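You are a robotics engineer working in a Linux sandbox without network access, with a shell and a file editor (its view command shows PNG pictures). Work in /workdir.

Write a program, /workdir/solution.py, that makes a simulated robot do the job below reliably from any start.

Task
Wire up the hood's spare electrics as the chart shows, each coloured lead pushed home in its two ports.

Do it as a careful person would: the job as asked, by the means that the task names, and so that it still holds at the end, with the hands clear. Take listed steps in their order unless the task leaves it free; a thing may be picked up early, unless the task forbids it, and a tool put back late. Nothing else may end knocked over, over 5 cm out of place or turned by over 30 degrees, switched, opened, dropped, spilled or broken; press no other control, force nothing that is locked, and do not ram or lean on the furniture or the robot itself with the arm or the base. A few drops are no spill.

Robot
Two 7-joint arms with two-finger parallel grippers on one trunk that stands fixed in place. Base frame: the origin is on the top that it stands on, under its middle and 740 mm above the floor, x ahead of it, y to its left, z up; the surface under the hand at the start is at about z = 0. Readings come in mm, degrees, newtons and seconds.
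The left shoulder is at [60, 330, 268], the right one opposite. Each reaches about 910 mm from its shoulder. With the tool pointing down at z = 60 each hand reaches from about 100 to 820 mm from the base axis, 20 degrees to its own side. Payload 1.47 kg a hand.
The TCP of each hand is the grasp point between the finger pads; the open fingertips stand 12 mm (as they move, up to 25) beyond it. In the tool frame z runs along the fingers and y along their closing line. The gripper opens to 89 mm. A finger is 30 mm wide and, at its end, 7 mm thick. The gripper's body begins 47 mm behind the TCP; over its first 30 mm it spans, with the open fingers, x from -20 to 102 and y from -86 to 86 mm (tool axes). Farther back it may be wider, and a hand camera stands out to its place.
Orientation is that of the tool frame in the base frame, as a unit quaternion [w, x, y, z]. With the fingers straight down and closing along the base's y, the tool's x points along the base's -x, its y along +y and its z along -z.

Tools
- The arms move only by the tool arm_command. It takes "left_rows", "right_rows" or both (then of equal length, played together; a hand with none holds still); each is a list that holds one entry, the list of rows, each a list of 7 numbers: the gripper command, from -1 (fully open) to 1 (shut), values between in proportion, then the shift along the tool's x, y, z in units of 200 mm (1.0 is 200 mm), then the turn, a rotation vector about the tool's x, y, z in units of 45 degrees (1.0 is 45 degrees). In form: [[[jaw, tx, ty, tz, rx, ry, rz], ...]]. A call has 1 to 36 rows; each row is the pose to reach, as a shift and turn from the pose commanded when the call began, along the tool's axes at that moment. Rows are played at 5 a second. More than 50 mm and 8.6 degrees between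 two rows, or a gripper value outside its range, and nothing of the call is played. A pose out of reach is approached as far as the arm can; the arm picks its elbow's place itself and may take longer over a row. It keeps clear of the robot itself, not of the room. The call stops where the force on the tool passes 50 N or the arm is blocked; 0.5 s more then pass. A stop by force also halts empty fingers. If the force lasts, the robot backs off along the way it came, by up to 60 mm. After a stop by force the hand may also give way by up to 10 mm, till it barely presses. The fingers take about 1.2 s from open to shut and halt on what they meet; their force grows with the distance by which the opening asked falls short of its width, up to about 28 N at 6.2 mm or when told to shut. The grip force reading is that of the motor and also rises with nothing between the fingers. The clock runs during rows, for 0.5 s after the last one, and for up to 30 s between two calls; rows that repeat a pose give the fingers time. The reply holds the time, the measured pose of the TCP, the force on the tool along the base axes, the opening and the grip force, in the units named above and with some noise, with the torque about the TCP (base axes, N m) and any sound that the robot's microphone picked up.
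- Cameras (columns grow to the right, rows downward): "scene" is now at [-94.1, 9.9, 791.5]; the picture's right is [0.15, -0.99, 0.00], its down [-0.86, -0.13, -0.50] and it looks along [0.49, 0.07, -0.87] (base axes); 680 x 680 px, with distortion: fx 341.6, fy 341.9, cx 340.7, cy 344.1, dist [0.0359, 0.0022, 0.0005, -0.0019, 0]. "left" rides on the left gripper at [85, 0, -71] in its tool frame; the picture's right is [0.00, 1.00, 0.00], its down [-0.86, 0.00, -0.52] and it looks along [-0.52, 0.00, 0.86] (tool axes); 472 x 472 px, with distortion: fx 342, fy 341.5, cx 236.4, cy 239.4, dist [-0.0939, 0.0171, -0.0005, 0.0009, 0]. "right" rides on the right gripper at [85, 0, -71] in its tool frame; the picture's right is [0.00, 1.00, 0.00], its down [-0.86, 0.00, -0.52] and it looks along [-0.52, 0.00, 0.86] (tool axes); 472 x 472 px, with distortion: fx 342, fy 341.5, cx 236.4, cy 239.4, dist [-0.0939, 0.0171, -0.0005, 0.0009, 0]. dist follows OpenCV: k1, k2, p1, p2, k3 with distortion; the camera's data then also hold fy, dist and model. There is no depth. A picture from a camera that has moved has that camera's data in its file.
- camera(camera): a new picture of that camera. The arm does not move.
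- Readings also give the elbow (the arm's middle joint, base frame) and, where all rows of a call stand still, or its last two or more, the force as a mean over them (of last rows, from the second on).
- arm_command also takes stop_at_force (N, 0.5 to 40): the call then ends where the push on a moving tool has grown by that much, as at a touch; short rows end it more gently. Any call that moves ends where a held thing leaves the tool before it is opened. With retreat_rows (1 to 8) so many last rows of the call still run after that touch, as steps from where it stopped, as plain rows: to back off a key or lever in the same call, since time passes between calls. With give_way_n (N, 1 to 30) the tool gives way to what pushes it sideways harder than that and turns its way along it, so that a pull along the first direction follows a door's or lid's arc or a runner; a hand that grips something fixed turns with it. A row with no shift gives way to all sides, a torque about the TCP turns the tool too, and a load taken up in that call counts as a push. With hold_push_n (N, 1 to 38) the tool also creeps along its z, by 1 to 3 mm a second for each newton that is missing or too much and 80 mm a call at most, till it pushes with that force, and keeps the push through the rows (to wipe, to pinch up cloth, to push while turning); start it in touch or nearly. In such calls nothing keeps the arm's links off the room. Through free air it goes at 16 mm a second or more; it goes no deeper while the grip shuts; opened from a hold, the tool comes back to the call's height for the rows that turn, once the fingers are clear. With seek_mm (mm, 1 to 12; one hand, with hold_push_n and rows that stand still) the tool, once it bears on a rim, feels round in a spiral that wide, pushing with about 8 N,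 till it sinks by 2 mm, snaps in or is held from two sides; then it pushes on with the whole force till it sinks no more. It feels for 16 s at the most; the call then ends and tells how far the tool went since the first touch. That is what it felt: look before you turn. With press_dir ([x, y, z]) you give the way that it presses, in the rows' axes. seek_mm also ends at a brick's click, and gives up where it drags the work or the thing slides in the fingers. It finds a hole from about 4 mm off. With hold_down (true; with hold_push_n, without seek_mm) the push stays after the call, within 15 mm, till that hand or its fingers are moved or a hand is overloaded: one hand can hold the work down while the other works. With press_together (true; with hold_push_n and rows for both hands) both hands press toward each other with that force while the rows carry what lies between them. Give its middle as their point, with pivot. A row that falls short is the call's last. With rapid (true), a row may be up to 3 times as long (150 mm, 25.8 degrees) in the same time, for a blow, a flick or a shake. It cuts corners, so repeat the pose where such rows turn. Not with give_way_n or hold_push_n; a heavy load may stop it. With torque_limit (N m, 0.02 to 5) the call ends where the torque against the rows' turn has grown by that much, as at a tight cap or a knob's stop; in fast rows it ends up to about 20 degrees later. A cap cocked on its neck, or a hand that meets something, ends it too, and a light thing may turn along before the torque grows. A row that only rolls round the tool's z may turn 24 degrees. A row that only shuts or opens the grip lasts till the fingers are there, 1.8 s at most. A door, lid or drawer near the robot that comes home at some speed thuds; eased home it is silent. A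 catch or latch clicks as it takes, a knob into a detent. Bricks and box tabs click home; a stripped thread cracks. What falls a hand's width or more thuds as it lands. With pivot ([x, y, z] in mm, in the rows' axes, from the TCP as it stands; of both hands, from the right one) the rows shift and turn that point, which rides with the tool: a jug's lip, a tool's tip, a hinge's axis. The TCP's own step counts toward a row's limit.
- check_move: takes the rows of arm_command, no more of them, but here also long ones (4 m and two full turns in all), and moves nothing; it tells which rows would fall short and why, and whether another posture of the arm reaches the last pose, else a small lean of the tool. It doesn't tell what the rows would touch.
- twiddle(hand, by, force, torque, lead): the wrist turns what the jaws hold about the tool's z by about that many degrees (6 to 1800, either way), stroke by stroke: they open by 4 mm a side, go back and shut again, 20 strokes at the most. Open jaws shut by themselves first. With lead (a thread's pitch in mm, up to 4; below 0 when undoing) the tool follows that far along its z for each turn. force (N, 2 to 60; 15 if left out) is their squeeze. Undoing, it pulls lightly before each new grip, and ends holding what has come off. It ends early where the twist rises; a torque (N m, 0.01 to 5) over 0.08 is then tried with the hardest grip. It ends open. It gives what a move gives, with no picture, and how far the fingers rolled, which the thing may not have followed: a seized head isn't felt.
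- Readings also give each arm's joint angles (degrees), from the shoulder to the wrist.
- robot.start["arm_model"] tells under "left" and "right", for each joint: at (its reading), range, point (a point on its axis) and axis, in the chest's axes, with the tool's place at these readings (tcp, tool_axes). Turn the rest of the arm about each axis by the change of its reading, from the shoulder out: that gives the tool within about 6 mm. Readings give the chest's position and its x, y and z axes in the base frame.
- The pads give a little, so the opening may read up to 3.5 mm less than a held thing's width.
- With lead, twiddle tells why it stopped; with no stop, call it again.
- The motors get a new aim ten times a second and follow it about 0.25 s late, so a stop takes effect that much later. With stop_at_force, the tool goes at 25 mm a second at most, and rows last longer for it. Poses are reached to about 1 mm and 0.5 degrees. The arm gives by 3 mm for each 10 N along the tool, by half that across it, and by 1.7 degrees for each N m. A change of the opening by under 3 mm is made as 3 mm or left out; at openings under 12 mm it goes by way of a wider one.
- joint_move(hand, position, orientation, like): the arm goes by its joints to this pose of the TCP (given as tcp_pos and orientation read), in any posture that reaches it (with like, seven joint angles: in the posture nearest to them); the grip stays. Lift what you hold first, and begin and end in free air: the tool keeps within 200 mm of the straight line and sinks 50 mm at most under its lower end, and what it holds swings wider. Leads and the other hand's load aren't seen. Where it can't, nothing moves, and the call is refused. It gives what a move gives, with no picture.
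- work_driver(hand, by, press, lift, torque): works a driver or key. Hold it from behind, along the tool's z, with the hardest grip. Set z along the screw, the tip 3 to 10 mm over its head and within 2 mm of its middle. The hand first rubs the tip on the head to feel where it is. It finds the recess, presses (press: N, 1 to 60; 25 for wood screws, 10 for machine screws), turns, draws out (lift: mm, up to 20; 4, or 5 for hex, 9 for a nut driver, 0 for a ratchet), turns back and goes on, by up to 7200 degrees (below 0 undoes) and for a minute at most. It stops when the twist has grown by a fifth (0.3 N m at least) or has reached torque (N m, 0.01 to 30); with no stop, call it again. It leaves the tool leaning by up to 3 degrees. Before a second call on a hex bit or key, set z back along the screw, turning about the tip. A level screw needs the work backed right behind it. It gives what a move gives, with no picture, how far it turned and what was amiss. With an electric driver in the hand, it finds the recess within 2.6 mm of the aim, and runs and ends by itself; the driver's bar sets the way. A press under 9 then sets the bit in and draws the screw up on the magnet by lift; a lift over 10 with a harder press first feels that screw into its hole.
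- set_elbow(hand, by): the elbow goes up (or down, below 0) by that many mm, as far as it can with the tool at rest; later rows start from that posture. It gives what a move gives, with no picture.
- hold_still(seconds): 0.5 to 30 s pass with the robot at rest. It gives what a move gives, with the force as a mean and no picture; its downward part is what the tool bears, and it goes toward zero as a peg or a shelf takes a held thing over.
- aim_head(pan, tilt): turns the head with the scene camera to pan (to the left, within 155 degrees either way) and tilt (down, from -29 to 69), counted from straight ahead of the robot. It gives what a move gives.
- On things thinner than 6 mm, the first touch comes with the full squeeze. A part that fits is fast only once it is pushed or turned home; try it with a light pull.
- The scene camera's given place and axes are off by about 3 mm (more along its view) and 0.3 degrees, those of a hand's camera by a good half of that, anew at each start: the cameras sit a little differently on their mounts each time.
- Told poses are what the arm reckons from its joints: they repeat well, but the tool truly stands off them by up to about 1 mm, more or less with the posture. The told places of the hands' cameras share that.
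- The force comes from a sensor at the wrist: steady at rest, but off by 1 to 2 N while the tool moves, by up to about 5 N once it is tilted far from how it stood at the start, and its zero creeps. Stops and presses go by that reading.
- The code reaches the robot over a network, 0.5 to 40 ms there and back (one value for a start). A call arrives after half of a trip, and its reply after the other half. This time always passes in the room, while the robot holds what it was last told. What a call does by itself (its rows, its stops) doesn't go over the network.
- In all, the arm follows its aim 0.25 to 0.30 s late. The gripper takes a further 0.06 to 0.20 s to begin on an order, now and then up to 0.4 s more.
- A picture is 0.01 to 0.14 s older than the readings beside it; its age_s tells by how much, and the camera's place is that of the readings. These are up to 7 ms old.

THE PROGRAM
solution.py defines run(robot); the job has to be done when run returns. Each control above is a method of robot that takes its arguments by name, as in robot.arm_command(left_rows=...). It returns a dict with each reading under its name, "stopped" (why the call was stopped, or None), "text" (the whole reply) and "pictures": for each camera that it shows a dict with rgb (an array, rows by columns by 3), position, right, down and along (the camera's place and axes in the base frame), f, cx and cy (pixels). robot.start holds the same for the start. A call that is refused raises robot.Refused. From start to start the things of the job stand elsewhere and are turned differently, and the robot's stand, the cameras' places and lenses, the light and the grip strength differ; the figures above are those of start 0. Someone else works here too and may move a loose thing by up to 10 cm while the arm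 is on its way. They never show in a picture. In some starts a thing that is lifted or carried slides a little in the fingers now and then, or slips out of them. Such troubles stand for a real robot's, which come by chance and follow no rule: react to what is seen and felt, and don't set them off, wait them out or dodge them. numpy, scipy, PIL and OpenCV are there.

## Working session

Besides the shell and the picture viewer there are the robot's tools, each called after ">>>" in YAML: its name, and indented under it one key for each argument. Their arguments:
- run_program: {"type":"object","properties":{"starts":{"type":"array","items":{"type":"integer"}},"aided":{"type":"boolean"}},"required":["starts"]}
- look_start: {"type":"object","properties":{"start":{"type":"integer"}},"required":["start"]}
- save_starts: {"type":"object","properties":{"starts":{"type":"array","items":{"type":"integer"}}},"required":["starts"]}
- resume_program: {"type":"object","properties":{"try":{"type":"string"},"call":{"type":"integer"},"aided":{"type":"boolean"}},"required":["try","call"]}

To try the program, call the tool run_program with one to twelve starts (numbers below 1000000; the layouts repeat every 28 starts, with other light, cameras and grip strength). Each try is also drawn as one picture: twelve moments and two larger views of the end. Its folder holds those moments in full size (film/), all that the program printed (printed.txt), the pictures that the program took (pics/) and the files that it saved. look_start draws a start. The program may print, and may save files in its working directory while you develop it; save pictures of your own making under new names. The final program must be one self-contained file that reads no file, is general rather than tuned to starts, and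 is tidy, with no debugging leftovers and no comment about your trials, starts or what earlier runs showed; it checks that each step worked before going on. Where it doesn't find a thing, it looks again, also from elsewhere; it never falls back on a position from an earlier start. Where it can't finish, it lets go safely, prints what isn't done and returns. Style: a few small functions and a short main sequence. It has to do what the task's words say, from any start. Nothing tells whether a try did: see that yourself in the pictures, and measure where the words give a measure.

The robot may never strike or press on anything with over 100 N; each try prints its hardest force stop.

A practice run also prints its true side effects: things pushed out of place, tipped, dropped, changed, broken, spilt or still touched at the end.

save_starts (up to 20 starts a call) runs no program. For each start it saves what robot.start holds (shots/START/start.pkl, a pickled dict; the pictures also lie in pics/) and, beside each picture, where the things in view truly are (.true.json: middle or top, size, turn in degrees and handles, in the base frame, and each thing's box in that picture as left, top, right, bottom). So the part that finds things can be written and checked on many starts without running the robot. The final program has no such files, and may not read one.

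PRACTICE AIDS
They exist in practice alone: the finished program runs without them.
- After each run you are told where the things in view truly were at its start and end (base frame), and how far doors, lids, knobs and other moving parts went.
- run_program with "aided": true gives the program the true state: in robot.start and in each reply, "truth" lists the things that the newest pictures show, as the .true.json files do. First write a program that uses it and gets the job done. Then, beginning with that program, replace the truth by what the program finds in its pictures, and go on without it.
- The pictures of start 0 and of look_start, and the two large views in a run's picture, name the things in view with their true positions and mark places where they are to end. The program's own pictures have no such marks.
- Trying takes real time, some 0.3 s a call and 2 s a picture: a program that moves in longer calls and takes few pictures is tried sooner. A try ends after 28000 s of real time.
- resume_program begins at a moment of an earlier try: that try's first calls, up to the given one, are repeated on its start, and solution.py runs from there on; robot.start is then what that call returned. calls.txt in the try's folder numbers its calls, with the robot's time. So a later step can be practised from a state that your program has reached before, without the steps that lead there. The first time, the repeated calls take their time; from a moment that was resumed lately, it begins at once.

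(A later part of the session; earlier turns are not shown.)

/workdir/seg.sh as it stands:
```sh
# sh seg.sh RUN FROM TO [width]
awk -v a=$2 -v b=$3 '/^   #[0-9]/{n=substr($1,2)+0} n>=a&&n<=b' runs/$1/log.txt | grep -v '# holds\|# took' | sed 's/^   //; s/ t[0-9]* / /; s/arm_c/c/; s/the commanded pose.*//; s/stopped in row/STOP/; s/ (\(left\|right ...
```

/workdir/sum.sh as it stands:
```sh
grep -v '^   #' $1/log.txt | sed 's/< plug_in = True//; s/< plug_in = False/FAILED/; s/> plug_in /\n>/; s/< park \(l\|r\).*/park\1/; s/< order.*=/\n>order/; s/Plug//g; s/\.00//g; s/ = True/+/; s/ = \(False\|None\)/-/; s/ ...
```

>>> run_program:
  starts: [174,176,179,180,182,183,184,185,188,191,193,195]

```text
start 174: the program ran to its end; ended at 1256 s after 638 calls; force stops 0; side effects: none; picture: runs/020_start174/film.png
truly, at the start (base frame, mm): green lead middle [217.0, 410.0, 3.0]; green plug middle [330.0, 417.0, 6.0], turned 85.0 degrees; green plug middle [326.0, 382.0, 6.0], turned 83.0 degrees; purple lead middle [308.0, 374.0, 2.0]; purple plug middle [414.0, 414.0, 6.0], turned 101.0 degrees; purple plug middle [421.0, 379.0, 6.0], turned 101.0 degrees; brown lead middle [233.0, 270.0, 2.0]; brown plug middle [344.0, 295.0, 6.0], turned 94.0 degrees; brown plug middle [346.0, 259.0, 6.0], turned 94.0 degrees; pink lead middle [256.0, 208.0, 2.0]; pink plug middle [368.0, 215.0, 6.0], turned 84.0 degrees; pink plug middle [365.0, 179.0, 6.0], turned 84.0 degrees; blue lead middle [254.0, 130.0, 2.0]; blue plug middle [366.0, 116.0, 6.0], turned 74.0 degrees; blue plug middle [356.0, 81.0, 6.0], turned 74.0 degrees; red lead middle [311.0, 0.0, 2.0]
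truly, at the end (base frame, mm): green lead middle [381.0, 222.0, 31.0]; green plug middle [454.0, 360.0, 42.0], turned -90.0 degrees; green plug middle [454.0, 105.0, 42.0], turned 90.0 degrees; purple lead middle [376.0, 186.0, 27.0]; purple plug middle [454.0, 75.0, 42.0], turned 90.0 degrees; purple plug middle [454.0, 295.0, 42.0], turned 90.0 degrees; brown lead middle [406.0, 299.0, 34.0]; brown plug middle [454.0, 420.0, 42.0], turned 90.0 degrees; brown plug middle [454.0, 165.0, 42.0], turned 89.0 degrees; pink lead middle [350.0, 197.0, 19.0]; pink plug middle [454.0, 265.0, 42.0], turned 90.0 degrees; pink plug middle [454.0, 135.0, 42.0], turned 90.0 degrees; blue lead middle [372.0, 290.0, 32.0]; blue plug middle [454.0, 195.0, 42.0], turned 90.0 degrees; blue plug middle [454.0, 390.0, 42.0], turned 90.0 degrees; red lead middle [369.0, -101.0, 27.0]
All leads are wired and checked.

start 176: the program ran to its end; ended at 4245 s after 1721 calls; force stops 0; side effects: none; picture: runs/020_start176/film.png
truly, at the start (base frame, mm): green lead middle [-46.0, 159.0, 2.0]; green plug middle [41.0, 231.0, 6.0], turned 120.0 degrees; green plug middle [59.0, 200.0, 6.0], turned 120.0 degrees; purple lead middle [30.0, 98.0, 2.0]; purple plug middle [125.0, 159.0, 6.0], turned 114.0 degrees; purple plug middle [139.0, 126.0, 6.0], turned 114.0 degrees; brown lead middle [116.0, -37.0, 2.0]; brown plug middle [173.0, 61.0, 6.0], turned 141.0 degrees; brown plug middle [200.0, 38.0, 6.0], turned 138.0 degrees; pink lead middle [121.0, -101.0, 3.0]; pink plug middle [197.0, -24.0, 6.0], turned 127.0 degrees; pink plug middle [224.0, -46.0, 6.0], turned 123.0 degrees; blue lead middle [234.0, -91.0, 2.0]; blue plug middle [271.0, 17.0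, 6.0], turned 146.0 degrees; blue plug middle [301.0, -4.0, 6.0], turned 146.0 degrees; red lead middle [304.0, -163.0, 3.0]
truly, at the end (base frame, mm): green lead middle [199.0, 37.0, 41.0]; green plug middle [353.0, 6.0, 42.0], turned -45.0 degrees; green plug middle [173.0, 187.0, 42.0], turned 135.0 degrees; purple lead middle [254.0, 29.0, 32.0]; purple plug middle [218.0, 141.0, 42.0], turned -45.0 degrees; purple plug middle [374.0, -15.0, 42.0], turned 135.0 degrees; brown lead middle [180.0, 104.0, 31.0]; brown plug middle [130.0, 229.0, 42.0], turned 136.0 degrees; brown plug middle [310.0, 49.0, 42.0], turned 135.0 degrees; pink lead middle [217.0, 25.0, 24.0]; pink plug middle [332.0, 28.0, 42.0], turned -45.0 degrees; pink plug middle [240.0, 119.0, 42.0], turned -44.0 degrees; blue lead middle [168.0, 78.0, 27.0]; blue plug middle [289.0, 70.0, 42.0], turned 135.0 degrees; blue plug middle [151.0, 208.0, 42.0], turned 135.0 degrees; red lead middle [449.0, -233.0, 19.0]
Not wired: yellow

start 179: the program ran to its end; ended at 1967 s after 841 calls; force stops 0; side effects: none; picture: runs/020_start179/film.png
truly, at the start (base frame, mm): green lead middle [263.0, 349.0, 2.0]; green plug middle [360.0, 407.0, 6.0], turned 112.0 degrees; green plug middle [374.0, 374.0, 6.0], turned 112.0 degrees; purple lead middle [209.0, 212.0, 4.0]; purple plug middle [284.0, 299.0, 6.0], turned 134.0 degrees; purple plug middle [304.0, 271.0, 6.0], turned 127.0 degrees; brown lead middle [265.0, 228.0, 3.0]; brown plug middle [379.0, 245.0, 6.0], turned 88.0 degrees; brown plug middle [374.0, 207.0, 6.0], turned 94.0 degrees; pink lead middle [212.0, 107.0, 2.0]; pink plug middle [319.0, 143.0, 6.0], turned 99.0 degrees; pink plug middle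 [325.0, 107.0, 6.0], turned 99.0 degrees; blue lead middle [346.0, 94.0, 9.0]; blue plug middle [419.0, 155.0, 6.0], turned 77.0 degrees; blue plug middle [411.0, 120.0, 6.0], turned 77.0 degrees; red lead middle [293.0, 62.0, 2.0]
truly, at the end (base frame, mm): green lead middle [386.0, 182.0, 31.0]; green plug middle [454.0, 55.0, 42.0], turned 90.0 degrees; green plug middle [454.0, 310.0, 42.0], turned 91.0 degrees; purple lead middle [392.0, 137.0, 34.0]; purple plug middle [454.0, 245.0, 42.0], turned 90.0 degrees; purple plug middle [454.0, 25.0, 42.0], turned 89.0 degrees; brown lead middle [368.0, 238.0, 21.0]; brown plug middle [454.0, 370.0, 42.0], turned 90.0 degrees; brown plug middle [454.0, 115.0, 42.0], turned 90.0 degrees; pink lead middle [373.0, 139.0, 24.0]; pink plug middle [454.0, 85.0, 42.0], turned 90.0 degrees; pink plug middle [454.0, 215.0, 42.0], turned 90.0 degrees; blue lead middle [382.0, 227.0, 29.0]; blue plug middle [454.0, 340.0, 42.0], turned 90.0 degrees; blue plug middle [454.0, 145.0, 42.0], turned -90.0 degrees; red lead middle [360.0, -175.0, 35.0]
All leads are wired and checked.

start 180: the program ran to its end; ended at 1419 s after 822 calls; force stops 0; side effects: none; picture: runs/020_start180/film.png
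truly, at the start (base frame, mm): green lead middle [286.0, 274.0, 4.0]; green plug middle [390.0, 320.0, 6.0], turned 106.0 degrees; green plug middle [397.0, 286.0, 6.0], turned 105.0 degrees; purple lead middle [243.0, 250.0, 3.0]; purple plug middle [355.0, 228.0, 6.0], turned 71.0 degrees; purple plug middle [341.0, 194.0, 6.0], turned 72.0 degrees; brown lead middle [270.0, 80.0, 2.0]; brown plug middle [376.0, 119.0, 6.0], turned 101.0 degrees; brown plug middle [383.0, 84.0, 6.0], turned 101.0 degrees; pink lead middle [235.0, 39.0, 4.0]; pink plug middle [352.0, 37.0, 6.0], turned 89.0 degrees; pink plug middle [337.0, 4.0, 6.0], turned 80.0 degrees; blue lead middle [249.0, -39.0, 2.0]; blue plug middle [361.0, -32.0, 6.0], turned 83.0 degrees; blue plug middle [358.0, -67.0, 6.0], turned 82.0 degrees; red lead middle [232.0, -129.0, 2.0]
truly, at the end (base frame, mm): green lead middle [368.0, 83.0, 29.0]; green plug middle [454.0, 210.0, 42.0], turned 90.0 degrees; green plug middle [454.0, -45.0, 42.0], turned 90.0 degrees; purple lead middle [377.0, 36.0, 27.0]; purple plug middle [454.0, -75.0, 42.0], turned 90.0 degrees; purple plug middle [454.0, 145.0, 42.0], turned 90.0 degrees; brown lead middle [370.0, 139.0, 22.0]; brown plug middle [454.0, 270.0, 42.0], turned 90.0 degrees; brown plug middle [454.0, 15.0, 42.0], turned 90.0 degrees; pink lead middle [349.0, 48.0, 20.0]; pink plug middle [454.0, 115.0, 42.0], turned 91.0 degrees; pink plug middle [454.0, -15.0, 42.0], turned 90.0 degrees; blue lead middle [374.0, 142.0, 23.0]; blue plug middle [454.0, 45.0, 42.0], turned 90.0 degrees; blue plug middle [454.0, 240.0, 42.0], turned 91.0 degrees; red lead middle [363.0, -274.0, 28.0]
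All leads are wired and checked.

start 182: the program ran to its end; ended at 1274 s after 764 calls; force stops 0; side effects: none; picture: runs/020_start182/film.png
truly, at the start (base frame, mm): green lead middle [292.0, 355.0, 2.0]; green plug middle [401.0, 325.0, 6.0], turned 65.0 degrees; green plug middle [386.0, 292.0, 6.0], turned 65.0 degrees; purple lead middle [202.0, 163.0, 2.0]; purple plug middle [312.0, 189.0, 6.0], turned 94.0 degrees; purple plug middle [315.0, 153.0, 6.0], turned 94.0 degrees; brown lead middle [266.0, 111.0, 2.0]; brown plug middle [378.0, 123.0, 6.0], turned 87.0 degrees; brown plug middle [376.0, 87.0, 6.0], turned 87.0 degrees; pink lead middle [244.0, 5.0, 4.0]; pink plug middle [349.0, 47.0, 6.0], turned 103.0 degrees; pink plug middle [356.0, 12.0, 6.0], turned 101.0 degrees; blue lead middle [288.0, -28.0, 2.0]; blue plug middle [401.0, -32.0, 6.0], turned 79.0 degrees; blue plug middle [393.0, -68.0, 6.0], turned 79.0 degrees; red lead middle [276.0, -133.0, 2.0]
truly, at the end (base frame, mm): green lead middle [379.0, 82.0, 33.0]; green plug middle [454.0, -45.0, 42.0], turned 90.0 degrees; green plug middle [454.0, 210.0, 42.0], turned 90.0 degrees; purple lead middle [373.0, 36.0, 32.0]; purple plug middle [454.0, -75.0, 42.0], turned 90.0 degrees; purple plug middle [454.0, 145.0, 42.0], turned 91.0 degrees; brown lead middle [369.0, 142.0, 21.0]; brown plug middle [454.0, 270.0, 42.0], turned 90.0 degrees; brown plug middle [454.0, 15.0, 42.0], turned 90.0 degrees; pink lead middle [363.0, 54.0, 24.0]; pink plug middle [454.0, 115.0, 42.0], turned -90.0 degrees; pink plug middle [454.0, -15.0, 42.0], turned -90.0 degrees; blue lead middle [372.0, 142.0, 24.0]; blue plug middle [454.0, 45.0, 42.0], turned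 90.0 degrees; blue plug middle [454.0, 240.0, 42.0], turned 90.0 degrees; red lead middle [363.0, -276.0, 24.0]
Not wired: black

start 183: the program ran to its end; ended at 1341 s after 676 calls; force stops 0; side effects: none; picture: runs/020_start183/film.png
truly, at the start (base frame, mm): green lead middle [232.0, 305.0, 2.0]; green plug middle [343.0, 284.0, 6.0], turned 70.0 degrees; green plug middle [331.0, 250.0, 6.0], turned 70.0 degrees; purple lead middle [154.0, 78.0, 2.0]; purple plug middle [263.0, 109.0, 6.0], turned 97.0 degrees; purple plug middle [267.0, 74.0, 6.0], turned 97.0 degrees; brown lead middle [303.0, 152.0, 2.0]; brown plug middle [411.0, 188.0, 6.0], turned 99.0 degrees; brown plug middle [417.0, 153.0, 6.0], turned 99.0 degrees; pink lead middle [277.0, 55.0, 2.0]; pink plug middle [390.0, 59.0, 6.0], turned 56.0 degrees; pink plug middle [370.0, 30.0, 6.0], turned 56.0 degrees; blue lead middle [306.0, -40.0, 2.0]; blue plug middle [419.0, -35.0, 6.0], turned 84.0 degrees; blue plug middle [415.0, -71.0, 6.0], turned 84.0 degrees; red lead middle [230.0, -132.0, 2.0]
truly, at the end (base frame, mm): green lead middle [372.0, 85.0, 32.0]; green plug middle [454.0, -45.0, 42.0], turned 90.0 degrees; green plug middle [454.0, 210.0, 42.0], turned 90.0 degrees; purple lead middle [360.0, 38.0, 24.0]; purple plug middle [454.0, 145.0, 42.0], turned 90.0 degrees; purple plug middle [454.0, -74.0, 42.0], turned 89.0 degrees; brown lead middle [369.0, 143.0, 23.0]; brown plug middle [454.0, 270.0, 42.0], turned 90.0 degrees; brown plug middle [454.0, 15.0, 42.0], turned 90.0 degrees; pink lead middle [355.0, 29.0, 19.0]; pink plug middle [454.0, 115.0, 42.0], turned 90.0 degrees; pink plug middle [454.0, -15.0, 42.0], turned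 90.0 degrees; blue lead middle [369.0, 128.0, 31.0]; blue plug middle [454.0, 45.0, 42.0], turned -90.0 degrees; blue plug middle [454.0, 240.0, 42.0], turned 90.0 degrees; red lead middle [363.0, -276.0, 28.0]
All leads are wired and checked.

start 184: the program ran to its end; ended at 1596 s after 794 calls; force stops 0; side effects: none; picture: runs/020_start184/film.png
truly, at the start (base frame, mm): green lead middle [280.0, 348.0, 2.0]; green plug middle [386.0, 311.0, 6.0], turned 61.0 degrees; green plug middle [369.0, 279.0, 6.0], turned 61.0 degrees; purple lead middle [293.0, 225.0, 2.0]; purple plug middle [406.0, 223.0, 6.0], turned 80.0 degrees; purple plug middle [399.0, 188.0, 6.0], turned 80.0 degrees; brown lead middle [286.0, 61.0, 3.0]; brown plug middle [376.0, 129.0, 6.0], turned 116.0 degrees; brown plug middle [394.0, 97.0, 6.0], turned 118.0 degrees; pink lead middle [266.0, 37.0, 5.0]; pink plug middle [380.0, 39.0, 6.0], turned 81.0 degrees; pink plug middle [371.0, 2.0, 6.0], turned 87.0 degrees; blue lead middle [304.0, -53.0, 2.0]; blue plug middle [415.0, -35.0, 6.0], turned 90.0 degrees; blue plug middle [415.0, -71.0, 6.0], turned 90.0 degrees; red lead middle [226.0, -156.0, 2.0]
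truly, at the end (base frame, mm): green lead middle [378.0, 83.0, 34.0]; green plug middle [454.0, -45.0, 42.0], turned 90.0 degrees; green plug middle [454.0, 210.0, 42.0], turned 90.0 degrees; purple lead middle [362.0, 31.0, 28.0]; purple plug middle [454.0, -75.0, 42.0], turned -90.0 degrees; purple plug middle [454.0, 145.0, 42.0], turned -89.0 degrees; brown lead middle [373.0, 129.0, 27.0]; brown plug middle [454.0, 270.0, 42.0], turned 90.0 degrees; brown plug middle [454.0, 15.0, 42.0], turned 90.0 degrees; pink lead middle [367.0, 42.0, 22.0]; pink plug middle [454.0, 115.0, 42.0], turned 89.0 degrees; pink plug middle [454.0, -15.0, 42.0], turned -90.0 degrees; blue lead middle [372.0, 142.0, 25.0]; blue plug middle [454.0, 45.0, 42.0], turned 90.0 degrees; blue plug middle [454.0, 240.0, 42.0], turned 90.0 degrees; red lead middle [368.0, -247.0, 32.0]
All leads are wired and checked.

start 185: the program ran to its end; ended at 940 s after 508 calls; force stops 0; side effects: none; picture: runs/020_start185/film.png
truly, at the start (base frame, mm): green lead middle [209.0, 245.0, 2.0]; green plug middle [310.0, 297.0, 6.0], turned 108.0 degrees; green plug middle [321.0, 263.0, 6.0], turned 108.0 degrees; purple lead middle [259.0, 148.0, 2.0]; purple plug middle [358.0, 202.0, 6.0], turned 110.0 degrees; purple plug middle [370.0, 169.0, 6.0], turned 110.0 degrees; brown lead middle [229.0, 87.0, 2.0]; brown plug middle [335.0, 126.0, 6.0], turned 101.0 degrees; brown plug middle [342.0, 90.0, 6.0], turned 101.0 degrees; pink lead middle [210.0, -12.0, 4.0]; pink plug middle [321.0, -6.0, 6.0], turned 89.0 degrees; pink plug middle [319.0, -42.0, 6.0], turned 86.0 degrees; blue lead middle [297.0, -7.0, 2.0]; blue plug middle [407.0, 13.0, 6.0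], turned 90.0 degrees; blue plug middle [410.0, -23.0, 6.0], turned 92.0 degrees; red lead middle [249.0, -132.0, 2.0]
truly, at the end (base frame, mm): green lead middle [374.0, 82.0, 36.0]; green plug middle [454.0, -45.0, 42.0], turned 90.0 degrees; green plug middle [454.0, 210.0, 42.0], turned 90.0 degrees; purple lead middle [378.0, 47.0, 26.0]; purple plug middle [454.0, -75.0, 42.0], turned 89.0 degrees; purple plug middle [454.0, 145.0, 42.0], turned 90.0 degrees; brown lead middle [370.0, 144.0, 24.0]; brown plug middle [454.0, 270.0, 42.0], turned 90.0 degrees; brown plug middle [454.0, 15.0, 42.0], turned 90.0 degrees; pink lead middle [351.0, 46.0, 23.0]; pink plug middle [454.0, -15.0, 42.0], turned -90.0 degrees; pink plug middle [454.0, 115.0, 42.0], turned 90.0 degrees; blue lead middle [378.0, 115.0, 25.0]; blue plug middle [454.0, 45.0, 42.0], turned 90.0 degrees; blue plug middle [454.0, 240.0, 42.0], turned 91.0 degrees; red lead middle [364.0, -276.0, 25.0]
All leads are wired and checked.

start 188: the program ran to its end; ended at 1350 s after 641 calls; force stops 0; side effects: none; picture: runs/020_start188/film.png
truly, at the start (base frame, mm): green lead middle [220.0, 213.0, 2.0]; green plug middle [325.0, 256.0, 6.0], turned 103.0 degrees; green plug middle [333.0, 221.0, 6.0], turned 103.0 degrees; purple lead middle [300.0, 149.0, 2.0]; purple plug middle [412.0, 161.0, 6.0], turned 87.0 degrees; purple plug middle [411.0, 125.0, 6.0], turned 87.0 degrees; brown lead middle [251.0, 76.0, 2.0]; brown plug middle [364.0, 74.0, 6.0], turned 80.0 degrees; brown plug middle [358.0, 38.0, 6.0], turned 80.0 degrees; pink lead middle [305.0, -8.0, 2.0]; pink plug middle [417.0, 2.0, 6.0], turned 86.0 degrees; pink plug middle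 [415.0, -34.0, 6.0], turned 86.0 degrees; blue lead middle [305.0, -66.0, 2.0]; blue plug middle [417.0, -81.0, 6.0], turned 73.0 degrees; blue plug middle [407.0, -116.0, 6.0], turned 73.0 degrees; red lead middle [266.0, -171.0, 2.0]
truly, at the end (base frame, mm): green lead middle [378.0, 33.0, 37.0]; green plug middle [454.0, -95.0, 42.0], turned 90.0 degrees; green plug middle [454.0, 160.0, 42.0], turned 90.0 degrees; purple lead middle [359.0, -16.0, 24.0]; purple plug middle [454.0, 95.0, 42.0], turned 90.0 degrees; purple plug middle [454.0, -125.0, 42.0], turned 89.0 degrees; brown lead middle [368.0, 93.0, 21.0]; brown plug middle [454.0, 220.0, 42.0], turned 90.0 degrees; brown plug middle [454.0, -35.0, 42.0], turned 90.0 degrees; pink lead middle [350.0, 0.0, 19.0]; pink plug middle [454.0, 65.0, 42.0], turned 90.0 degrees; pink plug middle [454.0, -65.0, 42.0], turned 90.0 degrees; blue lead middle [358.0, 88.0, 21.0]; blue plug middle [454.0, -5.0, 42.0], turned -90.0 degrees; blue plug middle [454.0, 190.0, 42.0], turned -90.0 degrees; red lead middle [363.0, -325.0, 24.0]
All leads are wired and checked.

start 191: the program ran to its end; ended at 1175 s after 595 calls; force stops 0; side effects: none; picture: runs/020_start191/film.png
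truly, at the start (base frame, mm): green lead middle [241.0, 202.0, 2.0]; green plug middle [351.0, 229.0, 6.0], turned 95.0 degrees; green plug middle [354.0, 193.0, 6.0], turned 95.0 degrees; purple lead middle [233.0, 135.0, 2.0]; purple plug middle [345.0, 149.0, 6.0], turned 88.0 degrees; purple plug middle [344.0, 113.0, 6.0], turned 88.0 degrees; brown lead middle [306.0, 105.0, 3.0]; brown plug middle [418.0, 104.0, 6.0], turned 80.0 degrees; brown plug middle [412.0, 68.0, 6.0], turned 80.0 degrees; pink lead middle [311.0, 22.0, 2.0]; pink plug middle [424.0, 15.0, 6.0], turned 78.0 degrees; pink plug middle [416.0, -20.0, 6.0], turned 78.0 degrees; blue lead middle [306.0, -59.0, 2.0]; blue plug middle [419.0, -65.0, 6.0], turned 78.0 degrees; blue plug middle [411.0, -100.0, 6.0], turned 78.0 degrees; red lead middle [233.0, -152.0, 2.0]
truly, at the end (base frame, mm): green lead middle [380.0, 32.0, 37.0]; green plug middle [454.0, -95.0, 42.0], turned 90.0 degrees; green plug middle [454.0, 160.0, 42.0], turned 90.0 degrees; purple lead middle [361.0, -10.0, 28.0]; purple plug middle [454.0, -125.0, 42.0], turned 90.0 degrees; purple plug middle [454.0, 95.0, 42.0], turned -90.0 degrees; brown lead middle [368.0, 89.0, 22.0]; brown plug middle [454.0, 220.0, 42.0], turned 90.0 degrees; brown plug middle [454.0, -35.0, 42.0], turned 90.0 degrees; pink lead middle [350.0, 0.0, 18.0]; pink plug middle [454.0, 65.0, 42.0], turned 90.0 degrees; pink plug middle [454.0, -65.0, 42.0], turned 90.0 degrees; blue lead middle [359.0, 89.0, 22.0]; blue plug middle [454.0, -5.0, 42.0], turned -90.0 degrees; blue plug middle [454.0, 190.0, 42.0], turned 90.0 degrees; red lead middle [363.0, -326.0, 25.0]
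All leads are wired and checked.

start 193: the program ran to its end; ended at 1218 s after 598 calls; force stops 0; side effects: none; picture: runs/020_start193/film.png
truly, at the start (base frame, mm): green lead middle [261.0, 412.0, 2.0]; green plug middle [374.0, 418.0, 6.0], turned 84.0 degrees; green plug middle [370.0, 383.0, 6.0], turned 84.0 degrees; purple lead middle [224.0, 251.0, 2.0]; purple plug middle [315.0, 318.0, 6.0], turned 117.0 degrees; purple plug middle [332.0, 286.0, 6.0], turned 117.0 degrees; brown lead middle [256.0, 155.0, 2.0]; brown plug middle [342.0, 228.0, 6.0], turned 121.0 degrees; brown plug middle [361.0, 198.0, 6.0], turned 121.0 degrees; pink lead middle [205.0, 100.0, 4.0]; pink plug middle [310.0, 140.0, 6.0], turned 103.0 degrees; pink plug middle [317.0, 104.0, 6.0], turned 102.0 degrees; blue lead middle [200.0, 36.0, 2.0]; blue plug middle [310.0, 62.0, 6.0], turned 94.0 degrees; blue plug middle [312.0, 26.0, 6.0], turned 94.0 degrees; red lead middle [202.0, -41.0, 2.0]
truly, at the end (base frame, mm): green lead middle [316.0, 183.0, 30.0]; green plug middle [404.0, 310.0, 42.0], turned 90.0 degrees; green plug middle [404.0, 55.0, 42.0], turned 90.0 degrees; purple lead middle [312.0, 132.0, 24.0]; purple plug middle [404.0, 25.0, 42.0], turned -90.0 degrees; purple plug middle [404.0, 245.0, 42.0], turned 90.0 degrees; brown lead middle [326.0, 237.0, 20.0]; brown plug middle [404.0, 370.0, 42.0], turned 90.0 degrees; brown plug middle [404.0, 115.0, 42.0], turned 90.0 degrees; pink lead middle [300.0, 150.0, 19.0]; pink plug middle [404.0, 215.0, 42.0], turned 90.0 degrees; pink plug middle [404.0, 85.0, 42.0], turned 90.0 degrees; blue lead middle [307.0, 238.0, 33.0]; blue plug middle [404.0, 145.0, 42.0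], turned -90.0 degrees; blue plug middle [404.0, 340.0, 42.0], turned 90.0 degrees; red lead middle [315.0, -154.0, 33.0]
All leads are wired and checked.

start 195: the program ran to its end; ended at 1569 s after 736 calls; force stops 0; side effects: none; picture: runs/020_start195/film.png
truly, at the start (base frame, mm): green lead middle [297.0, 272.0, 4.0]; green plug middle [409.0, 297.0, 6.0], turned 96.0 degrees; green plug middle [407.0, 259.0, 6.0], turned 91.0 degrees; purple lead middle [223.0, 237.0, 4.0]; purple plug middle [330.0, 202.0, 6.0], turned 64.0 degrees; purple plug middle [315.0, 169.0, 6.0], turned 64.0 degrees; brown lead middle [310.0, 160.0, 2.0]; brown plug middle [423.0, 173.0, 6.0], turned 88.0 degrees; brown plug middle [421.0, 137.0, 6.0], turned 88.0 degrees; pink lead middle [305.0, 65.0, 2.0]; pink plug middle [416.0, 45.0, 6.0], turned 71.0 degrees; pink plug middle [404.0, 11.0, 6.0], turned 71.0 degrees; blue lead middle [237.0, -22.0, 2.0]; blue plug middle [349.0, -30.0, 6.0], turned 77.0 degrees; blue plug middle [341.0, -65.0, 6.0], turned 77.0 degrees; red lead middle [283.0, -153.0, 2.0]
truly, at the end (base frame, mm): green lead middle [375.0, 91.0, 31.0]; green plug middle [454.0, -45.0, 42.0], turned 89.0 degrees; green plug middle [453.0, 210.0, 42.0], turned 91.0 degrees; purple lead middle [370.0, 37.0, 34.0]; purple plug middle [454.0, 145.0, 42.0], turned -90.0 degrees; purple plug middle [454.0, -75.0, 42.0], turned 90.0 degrees; brown lead middle [373.0, 136.0, 20.0]; brown plug middle [454.0, 270.0, 42.0], turned 90.0 degrees; brown plug middle [454.0, 15.0, 42.0], turned 90.0 degrees; pink lead middle [350.0, 49.0, 19.0]; pink plug middle [454.0, 115.0, 42.0], turned 90.0 degrees; pink plug middle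 [454.0, -15.0, 42.0], turned 90.0 degrees; blue lead middle [373.0, 142.0, 27.0]; blue plug middle [454.0, 45.0, 42.0], turned 90.0 degrees; blue plug middle [454.0, 240.0, 42.0], turned 90.0 degrees; red lead middle [367.0, -249.0, 28.0]
All leads are wired and checked.
```

```bash
cd /workdir; sh sum.sh runs/020_start176 2600 | cut -c1-2600; echo; sh sum.sh runs/020_start182 2000
```

```text
 
>order (purple blue brown pink green) 
> purple v3 ((-66,313 y-22) (-79,280 y-22 s0.87)) rgrasp+ push235+s 
> purple v4 ((-26,306 y9)) DRAW#67 rgrasp+ pop push15+ ->((-220,-180 y0 s1)) v5 ((-221,-167 y-110)) rgrasp+ push235+ 
> blue v6 ((-56,74 y14) (-63,109 y12 s0.89)) LAY40#115 rgrasp+ v7 C104+0:1->(F(-220,-30 y0) F(-250,-210 y0) 460) v8 ((-197,-95 y-81)) B9+24:20 rgrasp+ push135+s 
> blue v9 ((-224,-153 y-98)) rgrasp+ push330+s 
> brown v10 ((-101,210 y10) (-98,175 y10 s0.79)) LAY40#182 rgrasp+ v11 C54+0:1->(F(-220,-30 y0) F(-250,-210 y0) 460) v12 ((-207,-56 y32)) rgrasp+ push105-(seek#219) v13 ((-222,-71 y39)) rgrasp+ push105+ 
> brown v14 ((-216,-142 y-111)) rgrasp+ push360+(seek#265) 
> pink v15 ((-135,161 y-8 s0.74) (-130,144 y0 s0.73)) LAY40#277 rgrasp+ v16 C44+0:1->(F(-220,-60 y0) F(-250,-240 y0) 460) v17 ((-216,-68 y28)) rgrasp+ push75+ 
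> pink v18 ((-231,-203 y-98)) rgrasp+ push205+s 
> green v19 ((-83,389 y-14) (-74,424 y-15 s0.91)) LAY40#342 v20 none LAY40#351 v21 none LAY100#355 v22 none LAY100#364 v23 none LAY180#368 v24 none LAY180#377 v25 none LAY300#381 v26 none LAY300#390 v27 none FAILED 
>order (white black yellow red orange) 
> white v30 ((-36,-108 y-22) (-64,-127 y-32 s0.82)) lgrasp+ push-45+ 
> white v31 ((-57,-129 y-28)) rgrasp+ push-205+ 
> black v32 ((-155,-232 y-13) (-162,-268 y-12 s0.82)) rgrasp+ push-295+ 
> black v33 ((-112,-198 y48)) rgrasp+ push-75+s 
> yellow v34 ((-159,-124 y-6 s0.64)) LAY40#490 rgrasp+ v35 C104+0:1->(F(-220,-150 y0) F(-250,-270 y0) 460) v36 ((-180,-197 y-31)) B9+24:24 rgrasp+ push-135-(seek#524) v37 ((-160,-313 y-43)) LAY70#535 rgrasp+ v38 C44+0:1->(F(-250,-300 y0) F(-220,-120 y0) 460) v39 ((-217,-148 y11)) rgrasp+ push-135-(seek#570) v40 ((-233,-318 y-37)) rgrasp+ push-325+(seek#596) 
> yellow v41 ((-217,-157 y49)) rgrasp+ push-135-(seek#621) v42 ((-231,-172 y46)) B9+0:21 rgrasp+ push-135-(seek#646) rgrasp-#653 rgrasp-#661 press-135- v47 ((-43,-139 y-17)) rgrasp+ push-135-(seek#708) v48 ((-59,-137 y-11)) B9+0:23 rgrasp+ push-135-(seek#737) rgrasp-#744 rgrasp-#752 press-135- v49 ((-76,-134 y-4)) B9+0:31 rgrasp+ push-135-(seek#779) rgrasp-#786 rgrasp-#794 press-135- v50 ((-43,-115 y-13)) rgrasp+ push-135-(seek#821) v51 ((-65,-113 y9)) B9+0:42 lgrasp+ push-135-(seek#847) v52 ((-80,-123 y26)) B9+24:117 rgrasp+ push-135-(seek#873) FAILED 
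> red v53 ((-70,2 y29) (-63,-36 y37 s0.85)) rgrasp+ push-105+ 
> red v54 ((-61,-38 y40)) DRAW#903 rgrasp+ pop push-105+(seek#920) ->((-250,-270 y0 s1)) v56 ((-205,-201 y-94)) B9+0:48 rgrasp+ push-265+ 
> orange v57 ((-173,-368 y12 s0.79) (-177,-352 y3 s0.77)) LAY40#956 v58 none LAY40#960 rgrasp+ v59 C44+0:25->(F(-220,-330 y0) F(-220,-150 y0) 460) v60 ((-222,-185 y37)) B9+24:23 rgrasp+ push-235+s 
> orange v61 ((-208,-353 y-61)) rgrasp+ push-15+ 
> check -0.5 -0.5 -0.5 -0.5 0.5 inf -1.5 -1.5 0.25 -0.75 -1.0 inf 0.0 -1.0 0.75 0.0 -0.75 inf 0.0 0.0 
>order (green) 
> green v68 ((-83,389 y-14) (-74,424 y-15 s0.91)) lgrasp+ push300+ 
> green v69 ((-60,427 y38)) DRAW#1079 rgrasp+ pop push300+s ->((-220,60 y0 s1)) v70 ((-210,85 y-92)) rgrasp+ push45+ 
>order (yellow) 
> yellow v73 ((-96,-162 y-3)) DRAW#1138 rgrasp+ pop push-325+ ->((-220,-150 y0 s1)) v74 ((-193,-131 y54)) B9+24:28 rgrasp+ push-135-(seek#1177) v75 ((-216,-169 y58)) rgrasp+ push-135-(seek#1202) v76 ((-227,-180 y52)) B9+0:21 rgrasp+ push-135-(seek#1227) v77 ((-236,-192 y54)) B9+0:21 rgrasp+ push-135-(seek#1252) v78 ((-250,-210 y56)) rgrasp+ push-135-(seek#1277) v79 ((-260,-225 y54)) B9+0:21 rgrasp+ push-135-(seek#1302) rgrasp-#1309 rgrasp-#1317 press-135- v84 ((-56,-148 y-7)) rgrasp+ push-135-(seek#1364) rgrasp-#1371 rgrasp-#1379 press-135- FAILED
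> check -0.25 -1.0 -1.25 -1.0 0.75 10.0 0.0 -1.0 0.25 -0.75 -0.75 -0.75 0.25 -1.75 1.0 0.25 -0.75 0.0 0.0 0.25 lgrasp-#1411 lgrasp-#1418 press-135- lgrasp+ press135+ rgrasp+ press-205+ 
>order () 
>order (yellow) 
> yellow v92 ((-25,-138 y9 s0.78)) DRAW#1463 rgrasp+ pop push-325+ ->((-220,-150 y0 s1)) v93 ((-193,-131 y57)) B9+24:32 rgrasp+ push-135-(seek#1501) v94 ((-215,-165 y57)) B9+0:21 rgrasp+ push-135-(seek#1526) v95 ((-225,-181 y57)) B9+0:21 rgrasp+ push-135-(seek#1551) v96 ((-235,-194 y56)) B9+0:21 rgrasp+ push-135-(seek#1576) v97 ((-246,-206 y54)) B9+0:21 rgrasp+ push-135-(seek#1601) v98 ((-256,-217 y52)) B9+0:21 rgrasp+ push-135-(seek#1626) rgrasp-#1633 rgrasp-#1641 press-135- v103 ((-46,-126 y-14)) DRAW#1673 rgrasp+ pop push-325+ ->((-220,-300 y0 s1)) FAILED
> check -1.0 -1.25 -1.25 -1.25 0.75 inf -0.75 -0.75 0.25 -0.75 -1.5 -0.5 -0.5 -2.25 0.5 0.5 -1.5 -0.5 -0.5 -0.5 rgrasp+ press-205+ real 6202 s 
 plain
   #345 joint_move REFUSED it found no way there; nothing moved
   #358 joint_move REFUSED it found no way there; nothing moved
   #371 joint_move REFUSED it found no way there; nothing moved
   #384 joint_move REFUSED it found no way there; nothing moved
   #1070 joint_move REFUSED it found no way there; nothing moved
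 t4246 

 
>order (brown blue pink purple green) 
> brown v3 ((-89,212 y-4) (-91,176 y-3 s0.86)) lgrasp+ push105+ 
> brown v4 ((-80,215 y36)) lgrasp+ push360+s 
> blue v5 ((-74,22 y-11) (-66,57 y-11 s0.90)) lgrasp+ push135+ 
> blue v6 ((-62,18 y-29)) lgrasp+ push330+ 
> pink v7 ((-122,154 y15) (-113,123 y-5 s0.84)) LAY40#128 lgrasp+ v8 C134+0:1->(F(-220,180 y0) F(-220,-0 y0) 460) v10 ((-217,57 y-77) (-170,93 y-43 s0.85)) B9+0:20 lgrasp+ push205+ 
> pink v11 ((-206,65 y-119)) lgrasp+ push75+ 
> purple v12 ((-155,279 y4) (-154,243 y5 s0.77)) B9+24:38 lgrasp+ push235+ 
> purple v13 ((-128,321 y56)) lgrasp+ push15+ 
> green v14 ((-66,415 y-25) (-81,383 y-24 s0.90)) B9+0:23 lgrasp+ push300+s 
> green v15 ((-56,414 y29)) B9+0:31 lgrasp+ push45+ 
>order (white yellow black red orange) 
> white v18 ((-76,-135 y18) (-86,-100 y18 s0.86)) rgrasp+ push-45+ 
> white v19 ((-73,-139 y25)) rgrasp+ push-205+ 
> yellow v20 ((-116,-212 y-30 s0.79) (-96,-203 y-40 s0.71)) LAY40#327 lgrasp+ v21 C154+0:11->(F(-220,-0 y0) F(-220,180 y0) 460) v23 ((-205,109 y87) (-168,63 y46 s0.84)) rgrasp+ push-135+ 
> yellow v24 ((-187,99 y105)) rgrasp+ push-325+s 
> black v25 ((-73,-271 y-65 s0.61)) LAY40#396 rgrasp-#406 v26 C144+0:3->(F(-220,-0 y0) F(-220,180 y0) 460) v29 ((-76,-264 y99 s0.62)) LAY55#425 v30 none LAY115#429 v31 none B9+24:136 rgrasp-#437 v35 ((-69,-273 y-63 s0.65)) LAY70#467 v36 none LAY130#471 v37 none LAY210#475 v38 none B9+0:264 rgrasp-#483 v39 ((-70,-272 y-66 s0.62)) LAY85#491 v40 none LAY145#495 v41 none LAY225#499 v42 none B9+24:283 rgrasp-#507 v44 ((-117,-199 y134 s0.64)) LAY100#520 v45 none LAY160#524 v46 none LAY240#528 v47 none LAY360#532 v48 none FAILED 
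> red v49 ((-79,-27 y-0) (-80,-64 y2 s0.86)) B9+24:25 rgrasp+ push-105+ 
> red v50 ((-78,-21 y31)) rgrasp+ push-265+ 
> orange v51 ((-88,-361 y21) (-75,-395 y21 s0.84)) rgrasp+ push-235+ 
> orange v52 ((-67,-392 y-40)) rgrasp+ push-15+ 
> check -1.25 inf -1.25 -0.5 -2.25 -1.25 -1.5 inf -1.5 -2.5 -2.25 -1.25 -2.5 -2.25 -0.25 -1.75 -1.75 -0.75 0.25 -0.75 lgrasp+ press135+ 
>order () 
>order (black) 
> black v60 ((-60,-291 y94 s0.64)) LAY40#662 v61 none LAY100#666 v62 none LAY180#670 v63 none LAY300#674 v64 none FAILED
> check -1.25 inf -1.25 -1.0 -2.0 -1.0 -1.25 inf -0.25 -2.25 -2.0 -1.0 -3.0 -1.75 0.25 -1.5 -2.5 -0.5 -0.5 -0.5 lgrasp+ press135+ 
>order () 
>order (black) 
> black v72 ((-60,-290 y95 s0.65)) LAY40#727 v73 none LAY100#731 v74 none LAY180#735 v75 none LAY300#739 v76 none FAILED
> check -2.0 inf -1.0 -0.25 -2.0 -1.0 -1.0 inf -1.75 -3.0 -1.5 -1.25 -2.5 -1.5 -0.25 -0.75 -1.5 0.25 -0.75 0.25 real 1732 s 
 plain
 t1274 
```

```bash
cd /workdir; python lv.py raw 176:34,36,39,41,47,50,73,74,78,84,92,98; sh seg.sh 020_start176 612 625 200; sh seg.sh 020_start176 1195 1203 200
```

```text
#612 R c1 [-223.1,-164.4,28.3] y49 w12.0 F[1,1,0] j[27,62,138,137,-36,-40] el-138 
rgrasp+
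#613 R c7 [-223.3,-164.9,26.7] y49 w12.0 F[1,1,0] j[27,62,138,137,-36,-40] el-140 STOP 6: F; 
#614 R c8 [-232.0,-174.9,92.2] y49 w12.0 F[0,0,-1] j[22,78,135,149,-45,-54] el-115 
#615 R c26 [-40.7,-135.3,62.3] y-0 w12.0 F[1,1,0] j[43,46,100,143,-54,12] el-135 
#616 R c8 [-34.0,-136.1,62.1] y-0 w12.0 F[-1,0,0] j[44,46,98,142,-55,12] el-136 STOP 7: F; 
#617 R c1 [-34.0,-135.8,62.1] y-0 w12.0 F[-2,0,0] j[44,46,98,142,-55,12] el-136 
#618 R c1 [-28.6,-135.7,71.6] y0 w12.0 F[-3,0,1] j[50,46,88,142,-66,9] el-137 went: [3.9,3.2,9.1] | STOP 1: it sank and bears again,or is held from two sides; 
#619 R c10 [-25.7,-135.3,67.0] y0 w11.5 F[0,1,0] j[48,46,91,142,-61,11] el-136 STOP 9: F; 
#620 R c1 [-26.1,-135.5,67.3] y0 w11.5 F[1,1,0] j[48,46,92,142,-61,10] el-137 
#621 R c1 [-20.4,-135.7,71.2] y-0 w11.5 F[0,1,0] j[58,45,75,142,-77,8] el-130 went: [3.2,3.4,4.0] | STOP 1: it sank and bears again,or is held from two sides; 
# pushed grip_z 26.7 dz 8.9 calls 6 end [-20.0,-135.3,71.2]
push-135-(seek#621)
#622 R c4 [-47.9,-135.0,62.1] y0 w11.5 F[0,0,-1] j[42,48,102,142,-54,12] el-138 
#623 R c26 [-232.3,-175.9,91.4] y49 w11.5 F[1,1,0] j[24,80,136,146,-45,-52] el-122 
#624 R c16 [-232.3,-176.6,29.3] y49 w11.5 F[0,1,0] j[28,65,139,135,-37,-41] el-147 
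#625 R c1 [-232.3,-176.6,29.4] y49 w11.5 F[1,0,0] j[28,65,139,135,-37,-41] el-147 
#1195 R c8 [-229.7,-188.8,91.8] y57 w12.0 F[0,1,0] j[19,67,132,154,-44,-71] el-108 
#1196 R c26 [-41.3,-135.5,62.7] y-0 w12.0 F[1,1,0] j[40,40,99,148,-52,7] el-123 
#1197 R c8 [-33.7,-136.5,62.0] y0 w12.0 F[-1,1,-1] j[42,40,96,148,-54,7] el-125 STOP 8: F; 
#1198 R c1 [-33.6,-136.3,62.2] y-0 w12.0 F[-2,1,-1] j[42,40,96,148,-54,7] el-125 
#1199 R c1 [-27.5,-135.7,72.8] y1 w12.0 F[-2,1,-2] j[48,40,86,147,-65,6] el-125 went: [3.3,4.6,10.4] | STOP 1: it sank and bears again,or is held from two sides; 
#1200 R c10 [-28.3,-135.3,71.7] y0 w12.0 F[-2,1,0] j[47,40,88,146,-63,7] el-125 STOP 6: F; 
#1201 R c1 [-28.3,-135.3,71.7] y0 w12.0 F[-2,1,0] j[47,40,88,146,-63,7] el-125 
#1202 R c1 [-25.1,-133.5,74.9] y0 w12.0 F[-11,1,0] j[48,39,87,144,-66,10] el-114 went: [0.6,3.6,3.4]
# pushed grip_z 27.3 dz 12.2 calls 6 end [-24.8,-133.1,74.9]
push-135-(seek#1202)
#1203 R c4 [-42.7,-134.9,64.4] y0 w12.0 F[1,1,0] j[40,43,101,147,-52,8] el-127 
```

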